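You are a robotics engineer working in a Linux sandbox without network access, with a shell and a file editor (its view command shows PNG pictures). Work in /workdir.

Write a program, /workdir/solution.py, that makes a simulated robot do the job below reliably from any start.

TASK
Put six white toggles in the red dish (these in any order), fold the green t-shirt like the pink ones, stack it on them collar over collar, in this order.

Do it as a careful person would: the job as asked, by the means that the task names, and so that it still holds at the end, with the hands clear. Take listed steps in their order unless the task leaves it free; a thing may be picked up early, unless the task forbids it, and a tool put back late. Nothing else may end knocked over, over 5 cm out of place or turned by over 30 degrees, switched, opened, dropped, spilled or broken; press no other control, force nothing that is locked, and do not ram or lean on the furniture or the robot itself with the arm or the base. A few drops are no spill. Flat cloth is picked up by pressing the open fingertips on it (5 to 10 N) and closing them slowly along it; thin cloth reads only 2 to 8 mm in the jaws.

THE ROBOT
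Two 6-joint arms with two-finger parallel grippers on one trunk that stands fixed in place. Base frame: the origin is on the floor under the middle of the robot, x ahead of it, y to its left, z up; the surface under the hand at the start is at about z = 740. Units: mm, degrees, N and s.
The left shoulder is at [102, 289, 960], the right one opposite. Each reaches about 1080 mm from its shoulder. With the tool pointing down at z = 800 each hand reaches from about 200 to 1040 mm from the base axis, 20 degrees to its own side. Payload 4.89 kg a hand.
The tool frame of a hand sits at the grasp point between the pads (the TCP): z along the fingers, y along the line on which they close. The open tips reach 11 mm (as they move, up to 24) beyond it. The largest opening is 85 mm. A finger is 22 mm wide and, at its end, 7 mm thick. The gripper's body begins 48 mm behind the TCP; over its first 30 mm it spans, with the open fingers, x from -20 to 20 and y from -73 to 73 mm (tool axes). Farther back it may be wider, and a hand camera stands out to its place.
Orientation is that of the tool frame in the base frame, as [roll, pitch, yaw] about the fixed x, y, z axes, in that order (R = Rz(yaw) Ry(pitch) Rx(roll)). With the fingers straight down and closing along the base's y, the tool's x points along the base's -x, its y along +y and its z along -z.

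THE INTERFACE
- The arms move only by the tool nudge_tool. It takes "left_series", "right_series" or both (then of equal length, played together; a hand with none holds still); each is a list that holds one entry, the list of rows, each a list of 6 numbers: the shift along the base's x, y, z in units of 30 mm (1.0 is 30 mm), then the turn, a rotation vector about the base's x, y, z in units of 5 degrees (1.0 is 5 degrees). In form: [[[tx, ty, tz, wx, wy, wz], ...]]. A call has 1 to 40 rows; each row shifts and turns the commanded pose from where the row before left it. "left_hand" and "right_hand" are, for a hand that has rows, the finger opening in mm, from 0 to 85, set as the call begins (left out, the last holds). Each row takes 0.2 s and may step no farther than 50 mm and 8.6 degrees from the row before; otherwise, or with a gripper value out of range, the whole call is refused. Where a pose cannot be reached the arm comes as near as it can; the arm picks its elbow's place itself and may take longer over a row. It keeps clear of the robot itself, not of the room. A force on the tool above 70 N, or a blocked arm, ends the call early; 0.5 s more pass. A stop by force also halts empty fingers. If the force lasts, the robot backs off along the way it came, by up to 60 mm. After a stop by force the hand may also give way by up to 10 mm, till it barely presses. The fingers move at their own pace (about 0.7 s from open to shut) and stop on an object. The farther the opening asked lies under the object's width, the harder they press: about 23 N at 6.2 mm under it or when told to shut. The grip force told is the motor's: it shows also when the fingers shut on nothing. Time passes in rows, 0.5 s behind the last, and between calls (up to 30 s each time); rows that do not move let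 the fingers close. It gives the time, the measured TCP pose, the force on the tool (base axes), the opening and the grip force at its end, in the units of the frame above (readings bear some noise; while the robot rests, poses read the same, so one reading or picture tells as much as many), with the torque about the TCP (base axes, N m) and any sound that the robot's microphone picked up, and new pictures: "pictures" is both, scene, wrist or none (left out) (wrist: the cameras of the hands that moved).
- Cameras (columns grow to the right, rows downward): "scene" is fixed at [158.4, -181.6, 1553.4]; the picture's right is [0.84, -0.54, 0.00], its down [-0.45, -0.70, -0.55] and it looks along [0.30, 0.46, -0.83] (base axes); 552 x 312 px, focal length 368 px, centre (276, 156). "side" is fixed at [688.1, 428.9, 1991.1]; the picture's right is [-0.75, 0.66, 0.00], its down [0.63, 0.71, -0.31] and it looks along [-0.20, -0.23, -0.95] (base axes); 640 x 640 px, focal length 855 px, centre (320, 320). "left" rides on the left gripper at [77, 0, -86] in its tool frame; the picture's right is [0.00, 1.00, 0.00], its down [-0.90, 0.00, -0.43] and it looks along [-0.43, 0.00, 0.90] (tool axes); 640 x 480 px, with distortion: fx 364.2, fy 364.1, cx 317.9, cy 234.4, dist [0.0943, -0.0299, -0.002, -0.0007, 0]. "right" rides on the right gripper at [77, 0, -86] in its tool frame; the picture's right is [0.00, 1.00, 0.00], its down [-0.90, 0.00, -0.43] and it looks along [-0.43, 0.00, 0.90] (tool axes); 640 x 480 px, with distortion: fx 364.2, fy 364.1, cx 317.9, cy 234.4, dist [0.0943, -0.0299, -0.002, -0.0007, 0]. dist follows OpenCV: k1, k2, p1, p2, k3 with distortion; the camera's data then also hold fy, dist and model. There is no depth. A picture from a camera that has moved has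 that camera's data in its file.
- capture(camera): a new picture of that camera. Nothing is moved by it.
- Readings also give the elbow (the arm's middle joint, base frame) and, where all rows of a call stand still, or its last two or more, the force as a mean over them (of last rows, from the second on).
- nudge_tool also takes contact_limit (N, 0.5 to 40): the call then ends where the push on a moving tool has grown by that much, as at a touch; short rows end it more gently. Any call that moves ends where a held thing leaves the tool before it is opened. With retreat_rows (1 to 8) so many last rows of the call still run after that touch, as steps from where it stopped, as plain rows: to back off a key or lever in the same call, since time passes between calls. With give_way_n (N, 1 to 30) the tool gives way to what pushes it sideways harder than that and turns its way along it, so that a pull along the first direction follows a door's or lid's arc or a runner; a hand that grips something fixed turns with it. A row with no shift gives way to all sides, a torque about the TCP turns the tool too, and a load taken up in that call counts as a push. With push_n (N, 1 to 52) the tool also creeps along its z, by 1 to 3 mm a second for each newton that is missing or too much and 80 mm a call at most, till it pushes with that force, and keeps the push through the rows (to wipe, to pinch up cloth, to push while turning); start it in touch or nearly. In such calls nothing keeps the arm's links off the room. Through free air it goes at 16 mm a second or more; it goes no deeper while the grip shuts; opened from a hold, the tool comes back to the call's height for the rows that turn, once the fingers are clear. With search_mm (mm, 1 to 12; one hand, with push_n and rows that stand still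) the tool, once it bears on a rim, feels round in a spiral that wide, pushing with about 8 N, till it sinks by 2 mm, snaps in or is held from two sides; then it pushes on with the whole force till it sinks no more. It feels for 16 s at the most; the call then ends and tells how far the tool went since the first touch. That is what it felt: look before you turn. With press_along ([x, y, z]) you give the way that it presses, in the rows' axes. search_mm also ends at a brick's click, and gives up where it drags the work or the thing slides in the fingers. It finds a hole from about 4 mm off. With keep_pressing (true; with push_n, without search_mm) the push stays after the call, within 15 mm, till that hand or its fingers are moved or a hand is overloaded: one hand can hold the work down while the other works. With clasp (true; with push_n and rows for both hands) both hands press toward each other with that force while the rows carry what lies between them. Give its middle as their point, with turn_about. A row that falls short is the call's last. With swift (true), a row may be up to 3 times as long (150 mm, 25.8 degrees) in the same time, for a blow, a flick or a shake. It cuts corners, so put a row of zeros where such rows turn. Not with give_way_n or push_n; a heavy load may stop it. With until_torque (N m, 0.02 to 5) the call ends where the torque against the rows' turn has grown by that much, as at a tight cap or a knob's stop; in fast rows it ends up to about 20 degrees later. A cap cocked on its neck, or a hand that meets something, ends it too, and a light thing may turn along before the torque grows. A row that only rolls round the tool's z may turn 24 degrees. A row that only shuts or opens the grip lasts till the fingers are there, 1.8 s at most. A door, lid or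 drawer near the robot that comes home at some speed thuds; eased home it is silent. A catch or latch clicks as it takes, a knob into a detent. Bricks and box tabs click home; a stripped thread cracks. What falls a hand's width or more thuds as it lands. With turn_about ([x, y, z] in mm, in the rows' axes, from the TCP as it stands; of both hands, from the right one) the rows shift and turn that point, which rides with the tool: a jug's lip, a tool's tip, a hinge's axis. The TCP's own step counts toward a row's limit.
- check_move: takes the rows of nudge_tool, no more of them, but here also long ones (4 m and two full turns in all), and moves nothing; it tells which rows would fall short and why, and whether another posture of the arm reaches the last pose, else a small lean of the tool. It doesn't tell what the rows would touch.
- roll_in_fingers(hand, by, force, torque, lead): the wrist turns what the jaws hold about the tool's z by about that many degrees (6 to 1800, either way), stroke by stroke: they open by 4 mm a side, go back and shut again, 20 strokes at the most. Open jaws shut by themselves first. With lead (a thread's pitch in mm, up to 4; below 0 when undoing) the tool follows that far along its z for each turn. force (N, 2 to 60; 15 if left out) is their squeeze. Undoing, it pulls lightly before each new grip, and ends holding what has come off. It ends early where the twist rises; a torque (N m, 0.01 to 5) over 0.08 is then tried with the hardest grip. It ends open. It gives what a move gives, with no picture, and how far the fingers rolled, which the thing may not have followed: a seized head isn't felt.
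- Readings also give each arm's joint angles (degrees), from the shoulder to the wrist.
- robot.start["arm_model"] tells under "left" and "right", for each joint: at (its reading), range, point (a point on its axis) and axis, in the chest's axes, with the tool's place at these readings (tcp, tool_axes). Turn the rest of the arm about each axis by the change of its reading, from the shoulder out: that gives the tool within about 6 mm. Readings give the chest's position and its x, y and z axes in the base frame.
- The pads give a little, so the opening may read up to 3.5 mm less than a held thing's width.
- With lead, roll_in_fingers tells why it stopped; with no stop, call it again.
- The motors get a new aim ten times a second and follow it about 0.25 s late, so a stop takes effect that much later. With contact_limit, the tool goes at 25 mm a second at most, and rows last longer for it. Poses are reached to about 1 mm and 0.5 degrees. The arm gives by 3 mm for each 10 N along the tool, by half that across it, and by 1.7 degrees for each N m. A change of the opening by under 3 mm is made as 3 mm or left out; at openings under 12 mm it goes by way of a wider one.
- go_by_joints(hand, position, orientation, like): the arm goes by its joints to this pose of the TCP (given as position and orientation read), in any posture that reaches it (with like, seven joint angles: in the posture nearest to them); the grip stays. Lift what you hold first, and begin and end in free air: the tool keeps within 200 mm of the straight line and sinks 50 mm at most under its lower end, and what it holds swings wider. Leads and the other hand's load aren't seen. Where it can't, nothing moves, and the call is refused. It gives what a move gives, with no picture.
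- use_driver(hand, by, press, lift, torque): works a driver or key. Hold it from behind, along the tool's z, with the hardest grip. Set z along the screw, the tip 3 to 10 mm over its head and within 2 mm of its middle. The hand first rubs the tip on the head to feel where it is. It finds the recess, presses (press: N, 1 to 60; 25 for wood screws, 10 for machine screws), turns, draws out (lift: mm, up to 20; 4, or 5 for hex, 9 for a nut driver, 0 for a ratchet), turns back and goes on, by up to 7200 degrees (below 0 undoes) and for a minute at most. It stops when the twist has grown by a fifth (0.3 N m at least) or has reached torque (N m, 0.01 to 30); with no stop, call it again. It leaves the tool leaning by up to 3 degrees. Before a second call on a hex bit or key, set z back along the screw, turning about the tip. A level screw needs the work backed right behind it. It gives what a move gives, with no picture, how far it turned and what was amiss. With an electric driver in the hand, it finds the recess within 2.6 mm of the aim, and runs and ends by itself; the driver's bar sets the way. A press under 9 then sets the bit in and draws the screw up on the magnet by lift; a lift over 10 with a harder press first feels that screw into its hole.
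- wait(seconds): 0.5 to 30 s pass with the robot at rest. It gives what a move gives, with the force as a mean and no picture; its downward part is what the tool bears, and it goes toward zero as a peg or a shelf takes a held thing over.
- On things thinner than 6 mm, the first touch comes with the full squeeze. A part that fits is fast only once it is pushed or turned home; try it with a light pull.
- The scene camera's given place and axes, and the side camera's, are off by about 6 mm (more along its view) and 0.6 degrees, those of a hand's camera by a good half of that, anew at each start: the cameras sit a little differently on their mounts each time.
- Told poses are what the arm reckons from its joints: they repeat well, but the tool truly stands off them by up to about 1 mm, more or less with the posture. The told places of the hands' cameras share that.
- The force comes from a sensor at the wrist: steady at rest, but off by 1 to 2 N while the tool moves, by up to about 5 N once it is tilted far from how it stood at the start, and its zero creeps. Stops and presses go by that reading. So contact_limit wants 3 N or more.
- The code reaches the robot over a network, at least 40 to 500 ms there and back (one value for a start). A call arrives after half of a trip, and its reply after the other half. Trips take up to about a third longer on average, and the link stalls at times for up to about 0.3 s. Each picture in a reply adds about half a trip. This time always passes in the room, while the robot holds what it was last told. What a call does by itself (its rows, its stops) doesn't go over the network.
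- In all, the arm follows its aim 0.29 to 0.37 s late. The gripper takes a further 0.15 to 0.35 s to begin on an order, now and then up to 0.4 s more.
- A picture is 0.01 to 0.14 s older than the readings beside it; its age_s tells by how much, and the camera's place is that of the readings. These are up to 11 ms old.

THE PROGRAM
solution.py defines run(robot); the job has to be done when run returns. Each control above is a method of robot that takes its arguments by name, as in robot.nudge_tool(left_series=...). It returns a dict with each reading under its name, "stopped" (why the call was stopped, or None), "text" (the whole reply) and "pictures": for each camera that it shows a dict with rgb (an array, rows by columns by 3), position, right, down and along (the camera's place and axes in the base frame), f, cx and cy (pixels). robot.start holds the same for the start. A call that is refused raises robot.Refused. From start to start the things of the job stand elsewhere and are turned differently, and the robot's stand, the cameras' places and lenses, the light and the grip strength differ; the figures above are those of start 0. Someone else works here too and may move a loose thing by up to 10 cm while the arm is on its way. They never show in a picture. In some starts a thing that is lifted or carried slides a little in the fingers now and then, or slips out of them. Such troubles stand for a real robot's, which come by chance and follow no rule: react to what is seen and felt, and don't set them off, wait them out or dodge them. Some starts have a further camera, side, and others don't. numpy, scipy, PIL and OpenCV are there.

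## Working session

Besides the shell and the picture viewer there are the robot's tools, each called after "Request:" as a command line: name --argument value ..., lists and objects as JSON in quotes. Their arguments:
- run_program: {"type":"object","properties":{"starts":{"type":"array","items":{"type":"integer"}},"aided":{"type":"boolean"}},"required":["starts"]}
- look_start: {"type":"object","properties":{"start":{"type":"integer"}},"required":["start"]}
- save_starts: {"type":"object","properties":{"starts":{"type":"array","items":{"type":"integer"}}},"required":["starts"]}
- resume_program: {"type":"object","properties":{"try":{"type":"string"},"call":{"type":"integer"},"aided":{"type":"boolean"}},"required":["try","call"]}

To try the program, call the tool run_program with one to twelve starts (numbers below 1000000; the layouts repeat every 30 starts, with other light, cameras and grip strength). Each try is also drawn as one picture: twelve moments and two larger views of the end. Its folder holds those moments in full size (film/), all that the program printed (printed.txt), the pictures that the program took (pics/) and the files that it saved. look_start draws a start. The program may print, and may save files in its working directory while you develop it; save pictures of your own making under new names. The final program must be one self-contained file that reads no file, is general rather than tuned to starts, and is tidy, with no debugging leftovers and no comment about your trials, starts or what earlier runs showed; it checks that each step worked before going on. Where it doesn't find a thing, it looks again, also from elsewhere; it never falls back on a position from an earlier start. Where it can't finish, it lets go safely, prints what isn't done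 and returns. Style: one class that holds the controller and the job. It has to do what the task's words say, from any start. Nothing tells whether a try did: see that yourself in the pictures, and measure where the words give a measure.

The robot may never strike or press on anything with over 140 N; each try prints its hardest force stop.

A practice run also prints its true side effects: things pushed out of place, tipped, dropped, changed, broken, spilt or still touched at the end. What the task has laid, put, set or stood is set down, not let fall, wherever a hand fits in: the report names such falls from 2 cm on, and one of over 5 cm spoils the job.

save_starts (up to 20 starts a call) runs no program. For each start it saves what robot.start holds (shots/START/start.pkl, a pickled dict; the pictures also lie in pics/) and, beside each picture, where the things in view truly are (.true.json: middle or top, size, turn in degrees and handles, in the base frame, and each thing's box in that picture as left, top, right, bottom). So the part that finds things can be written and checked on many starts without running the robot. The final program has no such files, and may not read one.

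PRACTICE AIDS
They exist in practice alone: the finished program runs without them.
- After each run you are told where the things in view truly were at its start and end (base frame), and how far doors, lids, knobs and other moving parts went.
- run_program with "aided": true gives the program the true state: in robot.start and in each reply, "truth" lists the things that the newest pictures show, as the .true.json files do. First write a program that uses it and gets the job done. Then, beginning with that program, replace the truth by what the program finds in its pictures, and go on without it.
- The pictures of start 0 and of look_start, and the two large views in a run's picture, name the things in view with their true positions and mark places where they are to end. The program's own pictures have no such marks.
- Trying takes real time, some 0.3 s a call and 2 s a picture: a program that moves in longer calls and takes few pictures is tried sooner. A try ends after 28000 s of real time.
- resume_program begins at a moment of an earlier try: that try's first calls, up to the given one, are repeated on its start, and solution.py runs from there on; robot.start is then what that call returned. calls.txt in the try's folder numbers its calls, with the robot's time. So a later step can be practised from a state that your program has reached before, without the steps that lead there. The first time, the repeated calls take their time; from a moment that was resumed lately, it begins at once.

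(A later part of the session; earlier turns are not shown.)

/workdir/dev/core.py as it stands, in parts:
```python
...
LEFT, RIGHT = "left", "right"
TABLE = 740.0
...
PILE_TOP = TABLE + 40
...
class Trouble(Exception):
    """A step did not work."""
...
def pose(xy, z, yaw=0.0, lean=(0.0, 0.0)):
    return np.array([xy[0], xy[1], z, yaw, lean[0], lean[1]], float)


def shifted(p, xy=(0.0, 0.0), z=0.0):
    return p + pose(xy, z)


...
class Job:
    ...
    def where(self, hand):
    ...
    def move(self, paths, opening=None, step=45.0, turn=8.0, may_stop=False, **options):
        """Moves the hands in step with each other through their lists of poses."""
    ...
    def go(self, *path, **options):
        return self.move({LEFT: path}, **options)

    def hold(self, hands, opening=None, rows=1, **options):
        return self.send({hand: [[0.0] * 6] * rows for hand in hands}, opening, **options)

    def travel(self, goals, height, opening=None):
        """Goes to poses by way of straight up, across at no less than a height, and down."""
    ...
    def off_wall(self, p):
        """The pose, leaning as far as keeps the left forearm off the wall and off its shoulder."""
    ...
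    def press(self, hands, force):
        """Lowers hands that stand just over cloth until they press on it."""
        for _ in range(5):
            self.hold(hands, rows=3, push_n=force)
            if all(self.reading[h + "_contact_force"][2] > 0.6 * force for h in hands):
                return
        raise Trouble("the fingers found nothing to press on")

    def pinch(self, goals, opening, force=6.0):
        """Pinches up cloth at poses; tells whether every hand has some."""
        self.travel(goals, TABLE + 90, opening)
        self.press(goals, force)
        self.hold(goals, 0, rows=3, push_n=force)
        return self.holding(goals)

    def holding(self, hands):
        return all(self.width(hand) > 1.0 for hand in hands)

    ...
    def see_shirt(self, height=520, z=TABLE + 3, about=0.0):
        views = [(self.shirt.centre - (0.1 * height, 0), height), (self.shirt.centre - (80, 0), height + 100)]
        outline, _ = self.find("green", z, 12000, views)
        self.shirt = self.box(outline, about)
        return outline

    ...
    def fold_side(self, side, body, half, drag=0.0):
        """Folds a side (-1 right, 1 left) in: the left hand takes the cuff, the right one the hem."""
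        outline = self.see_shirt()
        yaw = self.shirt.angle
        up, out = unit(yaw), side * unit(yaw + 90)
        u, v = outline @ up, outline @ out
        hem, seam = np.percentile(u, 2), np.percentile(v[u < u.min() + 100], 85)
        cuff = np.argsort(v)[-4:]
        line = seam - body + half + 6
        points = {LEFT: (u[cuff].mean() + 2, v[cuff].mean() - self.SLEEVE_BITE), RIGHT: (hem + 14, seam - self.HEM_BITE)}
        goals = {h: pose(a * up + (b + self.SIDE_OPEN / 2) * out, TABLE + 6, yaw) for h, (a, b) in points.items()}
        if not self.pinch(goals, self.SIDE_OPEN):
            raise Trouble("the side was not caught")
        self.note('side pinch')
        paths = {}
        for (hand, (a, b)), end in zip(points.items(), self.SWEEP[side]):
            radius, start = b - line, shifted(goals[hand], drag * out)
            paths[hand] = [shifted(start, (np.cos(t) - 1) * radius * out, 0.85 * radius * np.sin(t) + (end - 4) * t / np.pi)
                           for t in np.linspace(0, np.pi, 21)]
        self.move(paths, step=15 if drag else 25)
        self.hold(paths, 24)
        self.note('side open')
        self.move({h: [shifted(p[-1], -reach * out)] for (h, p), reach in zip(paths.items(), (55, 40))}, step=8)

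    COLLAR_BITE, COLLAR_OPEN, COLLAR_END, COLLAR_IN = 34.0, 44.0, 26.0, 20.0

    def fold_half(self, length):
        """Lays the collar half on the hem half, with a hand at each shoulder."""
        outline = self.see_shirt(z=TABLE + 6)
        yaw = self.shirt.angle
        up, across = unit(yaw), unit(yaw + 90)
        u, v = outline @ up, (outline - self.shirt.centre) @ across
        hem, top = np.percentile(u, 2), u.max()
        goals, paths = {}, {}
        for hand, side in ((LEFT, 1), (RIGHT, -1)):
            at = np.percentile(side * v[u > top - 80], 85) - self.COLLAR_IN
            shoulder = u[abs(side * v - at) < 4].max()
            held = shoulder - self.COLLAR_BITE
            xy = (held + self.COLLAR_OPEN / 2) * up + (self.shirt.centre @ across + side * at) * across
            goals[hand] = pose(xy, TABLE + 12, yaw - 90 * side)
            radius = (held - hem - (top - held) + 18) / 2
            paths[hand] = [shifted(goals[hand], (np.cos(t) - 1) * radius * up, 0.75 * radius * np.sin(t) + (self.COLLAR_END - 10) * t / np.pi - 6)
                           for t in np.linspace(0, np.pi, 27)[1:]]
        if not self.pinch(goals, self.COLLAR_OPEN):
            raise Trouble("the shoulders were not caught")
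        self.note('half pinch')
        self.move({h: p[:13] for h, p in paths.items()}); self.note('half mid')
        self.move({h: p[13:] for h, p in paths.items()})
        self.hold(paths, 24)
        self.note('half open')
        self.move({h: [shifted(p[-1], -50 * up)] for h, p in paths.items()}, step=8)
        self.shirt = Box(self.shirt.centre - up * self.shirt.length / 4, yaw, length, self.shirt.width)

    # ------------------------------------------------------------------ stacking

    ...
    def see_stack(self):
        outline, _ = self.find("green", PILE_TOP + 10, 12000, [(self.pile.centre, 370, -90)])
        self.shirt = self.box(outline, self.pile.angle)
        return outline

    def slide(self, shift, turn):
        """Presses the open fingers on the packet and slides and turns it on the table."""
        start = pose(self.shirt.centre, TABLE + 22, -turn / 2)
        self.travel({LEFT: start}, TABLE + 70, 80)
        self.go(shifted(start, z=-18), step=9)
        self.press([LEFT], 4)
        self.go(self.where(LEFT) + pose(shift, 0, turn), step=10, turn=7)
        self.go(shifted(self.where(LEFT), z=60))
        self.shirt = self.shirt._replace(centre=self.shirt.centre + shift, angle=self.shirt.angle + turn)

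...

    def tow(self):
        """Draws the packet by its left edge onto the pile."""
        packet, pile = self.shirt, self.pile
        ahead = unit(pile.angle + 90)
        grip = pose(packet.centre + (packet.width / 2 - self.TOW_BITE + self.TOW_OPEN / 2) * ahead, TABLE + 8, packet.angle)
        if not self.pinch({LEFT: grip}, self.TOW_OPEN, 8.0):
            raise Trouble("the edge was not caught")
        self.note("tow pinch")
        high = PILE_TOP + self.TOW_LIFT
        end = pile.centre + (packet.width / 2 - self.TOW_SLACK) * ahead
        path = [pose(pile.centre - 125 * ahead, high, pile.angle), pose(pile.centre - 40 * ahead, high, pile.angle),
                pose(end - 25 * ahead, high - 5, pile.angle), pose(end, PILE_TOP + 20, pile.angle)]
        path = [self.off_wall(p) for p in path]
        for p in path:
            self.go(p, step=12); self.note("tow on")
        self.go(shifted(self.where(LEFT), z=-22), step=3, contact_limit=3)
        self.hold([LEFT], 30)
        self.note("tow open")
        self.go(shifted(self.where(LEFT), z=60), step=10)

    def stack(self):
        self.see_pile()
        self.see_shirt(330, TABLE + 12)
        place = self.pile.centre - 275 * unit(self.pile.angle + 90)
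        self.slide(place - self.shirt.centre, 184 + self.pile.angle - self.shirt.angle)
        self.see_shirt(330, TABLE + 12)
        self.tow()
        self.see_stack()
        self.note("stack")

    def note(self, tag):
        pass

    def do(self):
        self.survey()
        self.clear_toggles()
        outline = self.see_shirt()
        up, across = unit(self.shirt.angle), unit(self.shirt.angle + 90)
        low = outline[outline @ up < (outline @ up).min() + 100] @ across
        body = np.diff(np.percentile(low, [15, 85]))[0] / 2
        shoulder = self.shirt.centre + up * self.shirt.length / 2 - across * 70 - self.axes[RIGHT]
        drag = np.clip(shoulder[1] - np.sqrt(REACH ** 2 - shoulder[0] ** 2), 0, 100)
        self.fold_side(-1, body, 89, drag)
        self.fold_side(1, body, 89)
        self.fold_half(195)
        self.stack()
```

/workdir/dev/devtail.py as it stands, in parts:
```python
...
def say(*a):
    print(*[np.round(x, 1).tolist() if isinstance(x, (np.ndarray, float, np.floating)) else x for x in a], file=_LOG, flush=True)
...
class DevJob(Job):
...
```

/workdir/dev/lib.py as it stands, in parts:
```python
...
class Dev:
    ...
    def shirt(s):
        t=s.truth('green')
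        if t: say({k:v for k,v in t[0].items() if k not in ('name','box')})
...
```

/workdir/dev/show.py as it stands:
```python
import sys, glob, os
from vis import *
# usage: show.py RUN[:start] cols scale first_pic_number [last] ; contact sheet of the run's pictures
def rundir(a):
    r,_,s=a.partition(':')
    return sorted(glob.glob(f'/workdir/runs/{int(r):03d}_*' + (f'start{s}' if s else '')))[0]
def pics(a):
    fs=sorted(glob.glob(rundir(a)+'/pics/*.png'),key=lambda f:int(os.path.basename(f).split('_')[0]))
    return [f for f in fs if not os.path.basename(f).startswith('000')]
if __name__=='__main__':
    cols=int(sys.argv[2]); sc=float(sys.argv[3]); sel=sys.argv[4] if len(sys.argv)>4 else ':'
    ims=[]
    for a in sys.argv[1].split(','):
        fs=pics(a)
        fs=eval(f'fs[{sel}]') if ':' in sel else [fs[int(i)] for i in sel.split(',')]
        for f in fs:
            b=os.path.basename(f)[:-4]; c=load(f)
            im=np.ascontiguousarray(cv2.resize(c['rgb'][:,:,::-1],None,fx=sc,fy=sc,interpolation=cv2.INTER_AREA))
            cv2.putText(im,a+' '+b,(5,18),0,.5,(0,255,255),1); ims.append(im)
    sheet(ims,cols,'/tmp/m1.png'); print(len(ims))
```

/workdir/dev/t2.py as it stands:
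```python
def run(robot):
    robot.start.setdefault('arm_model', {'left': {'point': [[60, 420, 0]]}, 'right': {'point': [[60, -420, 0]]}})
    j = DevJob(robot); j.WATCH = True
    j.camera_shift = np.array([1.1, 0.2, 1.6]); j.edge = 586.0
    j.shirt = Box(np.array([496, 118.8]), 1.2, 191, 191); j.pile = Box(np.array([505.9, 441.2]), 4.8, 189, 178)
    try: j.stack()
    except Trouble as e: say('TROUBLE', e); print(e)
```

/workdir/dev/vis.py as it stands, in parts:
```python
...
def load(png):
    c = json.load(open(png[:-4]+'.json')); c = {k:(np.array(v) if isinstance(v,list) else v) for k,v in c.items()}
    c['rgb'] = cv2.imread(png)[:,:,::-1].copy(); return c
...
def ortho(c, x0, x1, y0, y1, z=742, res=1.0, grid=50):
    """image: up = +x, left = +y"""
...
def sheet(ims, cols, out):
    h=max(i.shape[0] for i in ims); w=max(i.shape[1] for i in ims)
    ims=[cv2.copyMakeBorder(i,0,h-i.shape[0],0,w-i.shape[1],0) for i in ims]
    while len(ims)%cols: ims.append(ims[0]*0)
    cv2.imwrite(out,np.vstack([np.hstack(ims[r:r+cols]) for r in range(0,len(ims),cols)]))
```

View /tmp/m1.png

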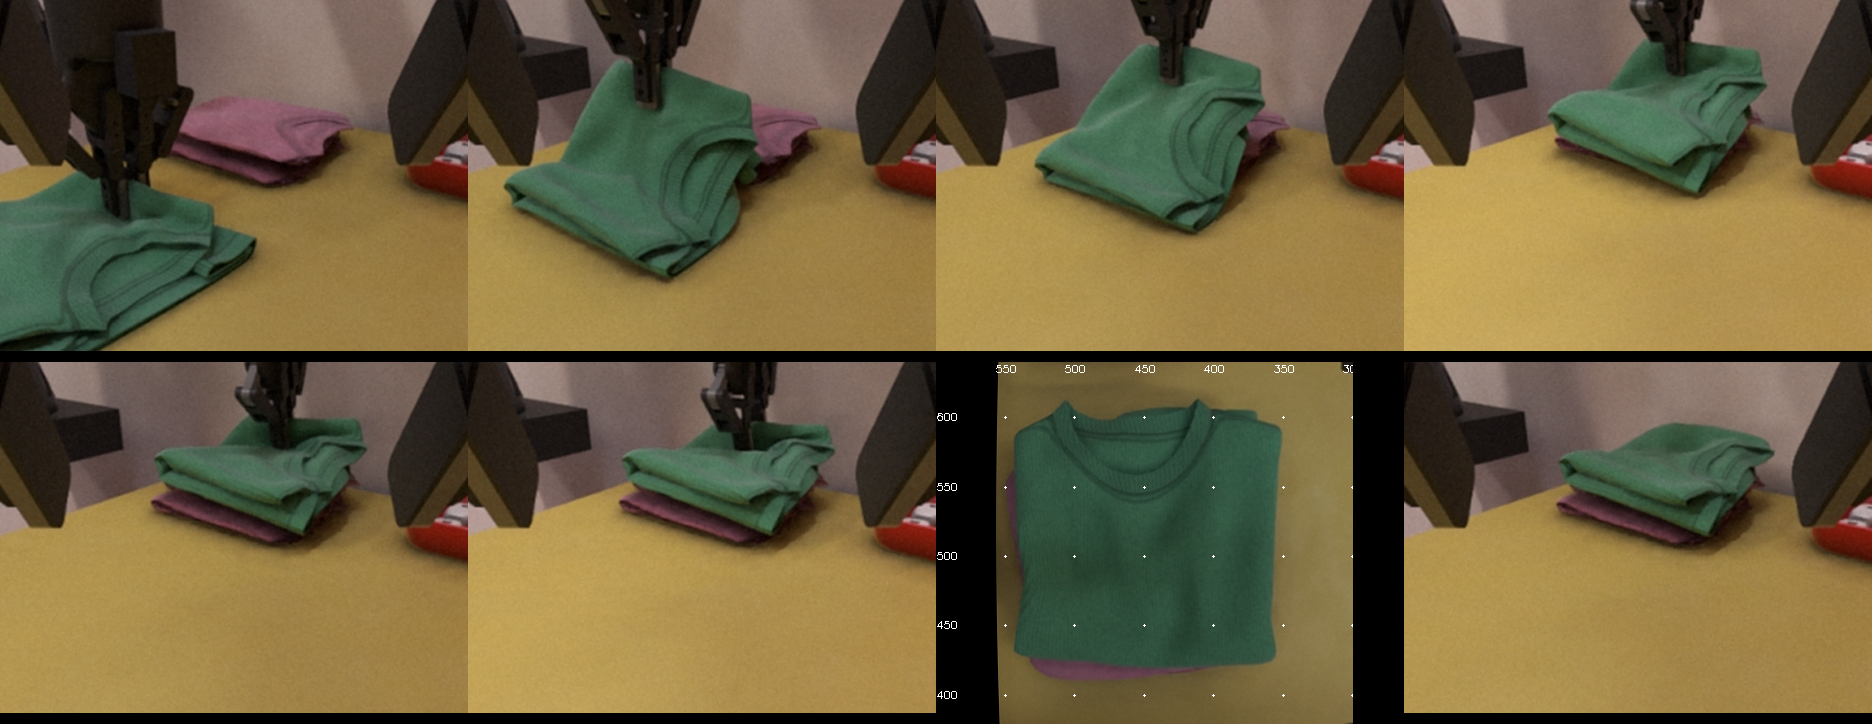

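```bash
cd /workdir/dev; python3 - <<'EOF'
s=open('core.py').read()
s=s.replace('''        start = pose(self.shirt.centre, TABLE + 22, -turn / 2)
        self.travel({LEFT: start}, TABLE + 70, 80)
        self.go(shifted(start, z=-18), step=9)
        self.press([LEFT], 4)
        self.go(self.where(LEFT) + pose(shift, 0, turn), step=10, turn=7)
''','''        start = pose(self.shirt.centre, TABLE + 1, -turn / 2)
        self.travel({LEFT: start}, TABLE + 70, 80)
        self.press([LEFT], 5)
        self.go(self.where(LEFT) + pose(shift, 0, turn), step=10, turn=7, push_n=5)
''')
a=s.index('        high = PILE_TOP + self.TOW_LIFT'); b=s.index('        self.go(shifted(self.where(LEFT), z=-22)')
s=s[:a]+'''        end = pile.centre + (packet.width / 2 - self.TOW_SLACK) * ahead
        path = [self.off_wall(pose(end - back * ahead, PILE_TOP + high, pile.angle)) for back, high in self.TOW_PATH]
        for p in path:
            self.go(p, step=14); self.note("tow on")
'''+s[b:]
s=s.replace('''    def tow(self):''','''    TOW_PATH = ((246, 30), (196, 100), (136, 135), (86, 125), (41, 85), (11, 40), (0, 18))

    def tow(self):''')
s=s.replace('''        self.see_shirt(330, TABLE + 12)
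        self.tow()''','''        self.see_shirt(330, TABLE + 12)
        shift, turn = place - self.shirt.centre, self.pile.angle - self.shirt.angle
        if abs(turn) > 3:
            self.slide(shift, turn)
            self.see_shirt(330, TABLE + 12)
        self.tow()''')
s=s.replace("[(self.pile.centre, 370, -90)]","[(self.pile.centre + (0, 30), 370, -90)]")
open('core.py','w').write(s)
EOF
cat core.py devtail.py t2.py > ../solution.py
```

```text
(no output)
```

Request:
resume_program --try "010_start14" --call 123

```text
start 14: the program ran to its end; ended at 347 s after 38 calls; force stops 0; side effects: none; picture: runs/013_start14/film.png
truly, at the start (base frame, mm): white toggle middle [598.0, 183.0, 752.0], turned -106.0 degrees; red dish middle [744.0, 500.0, 757.0], turned -180.0 degrees; white toggle middle [574.0, -74.0, 749.0], turned -158.0 degrees; white toggle middle [455.0, 180.0, 752.0], turned -70.0 degrees; white toggle middle [591.0, 37.0, 752.0], turned -48.0 degrees; white toggle middle [665.0, 110.0, 752.0], turned -160.0 degrees; white toggle middle [541.0, 111.0, 752.0], turned -4.0 degrees; green t-shirt middle [595.0, 110.0, 742.0], its own corners (two of the hem, then the upper outer ends) [[390.0, -41.0, 742.0], [390.0, 260.0, 743.0], [696.0, 340.0, 743.0], [696.0, -120.0, 743.0]], the middle of its top edge [775.0, 110.0, 742.0], 100% lying open; folded pink t-shirt middle [507.0, 444.0, 770.0], turned -84.0 degrees; folded pink t-shirt middle [503.0, 439.0, 750.0], turned -87.0 degrees; brown mailer left inner wall middle [505.0, -201.0, 741.0], turned to 0.0 degrees (shut 90.0, open 0.0); brown mailer left back ear middle [592.0, -280.0, 741.0], turned to 0.0 degrees (shut 90.0, open 0.0); brown mailer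 left wall top middle [505.0, -235.0, 741.0], turned to 0.0 degrees (shut 90.0, open 0.0); brown mailer left lid wing middle [680.0, -290.0, 741.0], turned to 0.0 degrees (shut 90.0, open 0.0); brown mailer left outer wall middle [505.0, -270.0, 741.0], turned to -0.0 degrees (shut 90.0, open 0.0); brown mailer back wall middle [593.0, -390.0, 741.0], turned to -0.0 degrees (shut 90.0, open 0.0)
truly, at the end (base frame, mm): white toggle middle [700.0, 473.0, 753.0], turned -3.0 degrees; red dish middle [744.0, 500.0, 757.0], turned -180.0 degrees; white toggle middle [702.0, 527.0, 753.0], turned -4.0 degrees; white toggle middle [787.0, 474.0, 753.0], turned 1.0 degrees; white toggle middle [785.0, 527.0, 753.0], turned 1.0 degrees; white toggle middle [744.0, 474.0, 753.0], turned -1.0 degrees; white toggle middle [744.0, 529.0, 753.0], turned 1.0 degrees; green t-shirt middle [497.0, 437.0, 792.0], its own corners (two of the hem, then the upper outer ends) [[588.0, 483.0, 792.0], [590.0, 369.0, 792.0], [539.0, 433.0, 787.0], [518.0, 415.0, 791.0]], the middle of its top edge [581.0, 462.0, 786.0], 30% lying open; folded pink t-shirt middle [507.0, 444.0, 770.0], turned -84.0 degrees; folded pink t-shirt middle [503.0, 439.0, 750.0], turned -87.0 degrees; brown mailer left inner wall middle [505.0, -201.0, 741.0], turned to 0.0 degrees (shut 90.0, open 0.0); brown mailer left lid wing middle [680.0, -290.0, 741.0], turned to 0.0 degrees (shut 90.0, open 0.0); brown mailer left wall top middle [505.0, -235.0, 741.0], turned to 0.0 degrees (shut 90.0, open 0.0); brown mailer left back ear middle [592.0, -280.0, 741.0], turned to 0.0 degrees (shut 90.0, open 0.0)
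truly, parts that move: brown mailer left inner wall turns from 90 (shut) to 0 (open) degrees: 0 at the start, 0 to 0 on the way, 0 at the end; brown mailer left back ear turns from 90 (shut) to 0 (open) degrees: 0 at the start, 0 to 0 on the way, 0 at the end; brown mailer left wall top turns from 90 (shut) to 0 (open) degrees: 0 at the start, 0 to 0 on the way, 0 at the end; brown mailer left lid wing turns from 90 (shut) to 0 (open) degrees: 0 at the start, 0 to 0 on the way, 0 at the end; brown mailer left outer wall turns from 90 (shut) to 0 (open) degrees: -0 at the start, -0 to -0 on the way, -0 at the end; brown mailer back wall turns from 90 (shut) to 0 (open) degrees: -0 at the start, -0 to -0 on the way, -0 at the end; brown mailer left front ear turns from 90 (shut) to 0 (open) degrees: -0 at the start, -0 to -0 on the way, -0 at the end; brown mailer front wall turns from 90 (shut) to 0 (open) degrees: 0 at the start, 0 to 0 on the way, 0 at the end
```

```bash
cd /workdir/dev; cut -c1-170 ../runs/013*/log.txt | grep -v NOTE; cat > tw.py <<'EOF'
from vis import *
from show import *
ims=[]
fs=pics(sys.argv[1]); k=[i for i,f in enumerate(fs) if 'right' in f][0]
for f in fs[k:]:
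    c=load(f); im=c['rgb'][:,:,::-1]
    if 'right' in f: im=im[::-1,::-1][20:320,170:490]
    else:
        p=c['position']; im=ortho(c,p[0]-135,p[0]+135,p[1]-170,p[1]+118,790,0.9,50)
    ims.append(np.ascontiguousarray(im))
sheet(ims,6,'/tmp/m1.png')
EOF
python3 tw.py 13
```

```text
  278.0 14 85  l [505.5, 390.4, 985.8, -90.1, 0.0, 13.0] F [0.1, -0.2, -0.1] w 85.2 0.1 
PILE [[505.8, 443.5], 5.0, 189.9, 175.6]
  282.1 14 85  l [513.3, 118.2, 945.1, 0.3, -13.1, -0.2] F [0.2, 0.3, -0.2] w 85.2 0.1 
SHIRT [[496.8, 118.9], 1.2, 192.1, 190.4] area 34816
  286.9 15 80  l [497.3, 118.6, 741.3, -94.2, -0.1, -0.2] F [0.3, 0.3, 0.7] w 80.3 0.1 
  288.4 3 None {'push_n': 5} l [497.4, 118.7, 737.0, -94.1, -0.0, -0.2] F [0.4, 0.3, 1.8] w 80.3 1.2 
  289.9 3 None {'push_n': 5} l [497.4, 118.4, 736.2, -94.1, 0.1, -0.2] F [0.2, 0.4, 3.4] w 80.9 1.2 
  296.2 27 None {'push_n': 5} l [529.8, 169.9, 734.6, 93.3, 0.0, -0.1] F [-0.2, 0.6, 5.5] w 81.5 1.9 
  297.5 2 None  l [528.9, 170.1, 792.6, 93.2, 0.1, -0.1] F [0.1, -0.2, -0.5] w 80.3 0.0 
  301.4 15 85  l [547.8, 169.6, 946.1, 0.2, -13.2, -0.1] F [0.1, 0.0, -0.4] w 85.2 0.0 
SHIRT [[530.8, 168.0], 2.5, 192.9, 186.1] area 33769
  304.5 7 56.0  l [524.3, 247.1, 748.0, 2.6, -0.1, -0.0] F [0.4, -0.4, 0.3] w 56.4 0.1 
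  306.0 3 None {'push_n': 8.0} l [524.8, 247.0, 742.0, 2.6, 0.0, -0.3] F [0.1, -0.2, 6.0] w 57.4 1.5 
  308.5 3 0 {'push_n': 8.0} l [525.1, 247.2, 746.9, 2.5, 0.1, -0.2] F [0.8, 0.1, 8.3] w 5.6 22.8 
  313.2 19 None  r [715.8, 114.0, 880.5, 128.0, -21.5, 27.6] F [1.6, 0.4, -0.5] w 85.2 0.0 
  315.6 5 None  l [520.7, 264.8, 805.8, 5.1, -0.2, 0.4] F [0.0, 0.0, -0.7] w 5.6 22.6 
  318.3 7 None  l [517.0, 313.7, 880.2, 5.0, -0.0, 0.2] F [-0.2, -0.6, -0.6] w 5.6 22.5 
  320.6 5 None  l [512.4, 373.7, 915.4, 5.0, 0.3, -0.2] F [0.2, -0.1, -0.2] w 5.6 22.7 
  322.7 4 None  l [507.3, 424.1, 904.6, 4.9, -0.2, 1.2] F [0.2, -0.5, -0.7] w 5.6 23.0 
  325.1 5 None  l [503.3, 468.1, 865.7, 5.2, -0.1, 10.6] F [0.4, -0.2, 0.0] w 5.3 22.5 
  327.3 4 None  l [501.0, 498.9, 819.2, 5.1, -0.1, 18.0] F [0.8, -0.5, -0.6] w 5.3 23.0 
  329.0 2 None  l [499.7, 509.2, 798.2, 5.0, 0.1, 20.0] F [0.5, -0.7, 0.3] w 5.3 22.8 
  331.2 8 None {'contact_limit': 3} l [500.1, 509.0, 791.9, 5.0, 0.1, 20.1] F [0.0, -0.1, 2.2] w 5.3 22.4 stopped in row 5 (left hand): the force on the tool changed by a
  332.7 1 30  l [500.1, 508.9, 793.0, 5.0, 0.1, 20.1] F [0.8, 0.4, 2.4] w 30.7 0.2 
  335.2 6 None  l [499.5, 508.6, 851.8, 5.0, 0.1, 20.1] F [0.4, -0.1, 0.0] w 30.4 0.0 
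  341.3 22 85  l [505.9, 424.4, 984.5, -90.1, -0.1, 13.2] F [0.0, 0.4, 0.2] w 85.2 0.0 r [420.5, -330.1, 1000.0, 0.1, -0.0, 0.1] F [0.2, -0.5, 0.0] w 85.2 0.1 
STACK [[500.8, 440.3], -1.2, 186.2, 205.1] area 34865
  346.4 19 None  r [715.4, 114.2, 880.4, 128.3, -21.5, 27.5] F [1.8, 0.3, -0.8] w 85.2 0.0 
```

View /tmp/m1.png

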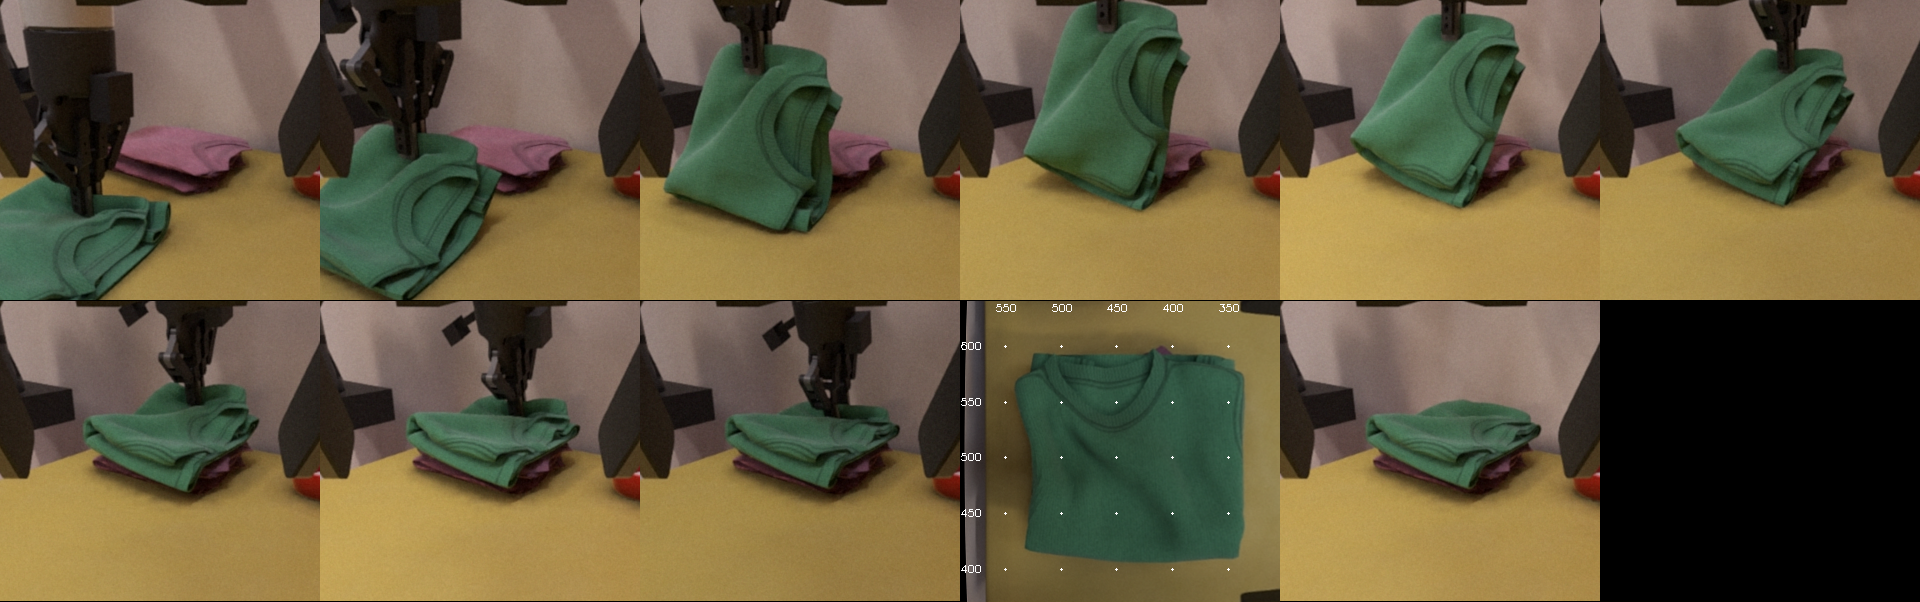

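```bash
cd /workdir/dev; python3 - <<'EOF'
import cv2
im=cv2.imread('../runs/010_start0/film.png'); print(im.shape)
cv2.imwrite('/tmp/m1.png',im[600:1000])
EOF
grep SURVEY ../runs/010_start0/log.txt; ls ../runs/010_start0/film
```

```text
(1000, 1280, 3)
SURVEY [0.7, -7.9, 5.2] 585.5 [[441.6, 121.9], 0.0, 388.1, 457.7] [[625.0, 434.8], 0.8, 129.9, 159.7] [[356.4, 439.6], 7.5, 187.3, 177.4]
00_0s.png
01_20s.png
02_32s.png
03_51s.png
04_70s.png
05_92s.png
06_105s.png
07_129s.png
08_154s.png
09_182s.png
10_204s.png
11_233s.png
```

View /tmp/m1.png

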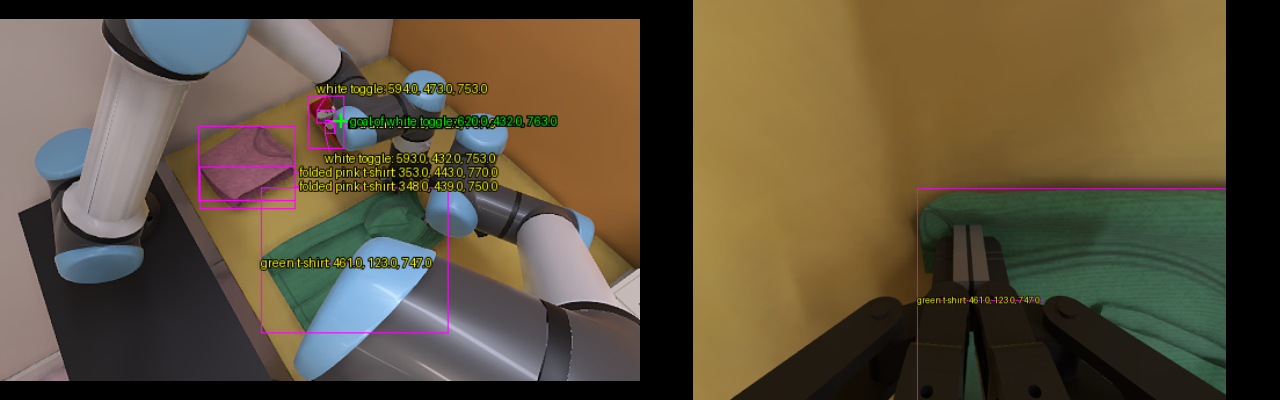

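```bash
cd /workdir/dev; python3 - <<'EOF'
s=open('core.py').read()
s=s.replace("goals[hand] = pose(xy, TABLE + 12, yaw - 90 * side)","goals[hand] = pose(xy, TABLE + 7, yaw - 90 * side, -3 * up)")
s=s.replace("(self.COLLAR_END - 10) * t / np.pi - 6)","(self.COLLAR_END - 10) * t / np.pi - 1)")
s=s.replace("pose(a * up + (b + self.SIDE_OPEN / 2) * out, TABLE + 6, yaw)","pose(a * up + (b + self.SIDE_OPEN / 2) * out, TABLE + 4, yaw)")
s=s.replace("(end - 4) * t / np.pi)","(end - 2) * t / np.pi)")
s=s.replace('''        if not self.pinch(goals, self.SIDE_OPEN):
            raise Trouble("the side was not caught")
''','''        if not self.pinch(goals, self.SIDE_OPEN):
            return self.let_go(goals)
''')
s=s.replace('''        if not self.pinch(goals, self.COLLAR_OPEN):
            raise Trouble("the shoulders were not caught")
''','''        if not self.pinch(goals, self.COLLAR_OPEN):
            return self.let_go(goals)
''')
s=s.replace('''zip(paths.items(), (55, 40))}, step=8)
''','''zip(paths.items(), (55, 40))}, step=8)
        return True
''')
s=s.replace('''yaw, length, self.shirt.width)
''','''yaw, length, self.shirt.width)
        return True
''')
s=s.replace('''    def holding(self, hands):''','''    def let_go(self, hands):
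        self.move({hand: [shifted(self.where(hand), z=3)] for hand in hands})
        self.hold(hands, 30)
        self.move({hand: [shifted(self.where(hand), z=50)] for hand in hands}, step=15)

    def holding(self, hands):''')
s=s.replace('''        self.fold_side(-1, body, 89, drag)
        self.fold_side(1, body, 89)
        self.fold_half(195)
''','''        for step in (lambda: self.fold_side(-1, body, 87, drag), lambda: self.fold_side(1, body, 87), lambda: self.fold_half(195)):
            if not (step() or step() or step()):
                raise Trouble("the cloth was not caught")
''')
s=s.replace('''        for p in path:
            self.go(p, step=14); self.note("tow on")
''','''        self.go(*path[:3], step=14); self.note("tow on")
        self.go(*path[3:], step=14); self.note("tow on")
''')
s=s.replace('''        self.note("tow pinch")
''','').replace('''        self.note("tow open")
''','').replace('''        self.note('side pinch')
''','').replace('''        self.note('side open')
''','').replace('''        self.note('half pinch')
''','').replace('''        self.note('half open')
''','').replace('''        self.move({h: p[:13] for h, p in paths.items()}); self.note('half mid')
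        self.move({h: p[13:] for h, p in paths.items()})
''','''        self.move(paths)
''')
open('core.py','w').write(s)
EOF
cat > t1.py <<'EOF'
import os
START = int(os.getcwd().split('start')[-1]) if 'start' in os.getcwd() else -1
MID = ((246, 25), (190, 65), (130, 78), (75, 72), (30, 50), (8, 28), (0, 18))
LOW = ((246, 25), (190, 55), (130, 60), (75, 56), (30, 40), (8, 26), (0, 18))
V = {44: dict(TOW_PATH=MID), 30: dict(TOW_PATH=MID, TOW_OPEN=70., TOW_BITE=56., TOW_SLACK=34.),
     49: dict(TOW_PATH=LOW), 48: dict(TOW_PATH=LOW, TOW_OPEN=70., TOW_BITE=56., TOW_SLACK=34.),
     46: dict(TOW_OPEN=70., TOW_BITE=56., TOW_SLACK=34.), 42: dict(TOW_PATH=MID)}
def run(robot):
    j = DevJob(robot); say(os.getcwd(), START)
    for k, v in V.get(START, {}).items(): setattr(j, k, v)
    try: j.do()
    except Trouble as e: say('TROUBLE', e); print(e)
EOF
cat core.py devtail.py t1.py > ../solution.py; python3 -c "import ast;ast.parse(open('../solution.py').read())"
```

```text
(no output)
```

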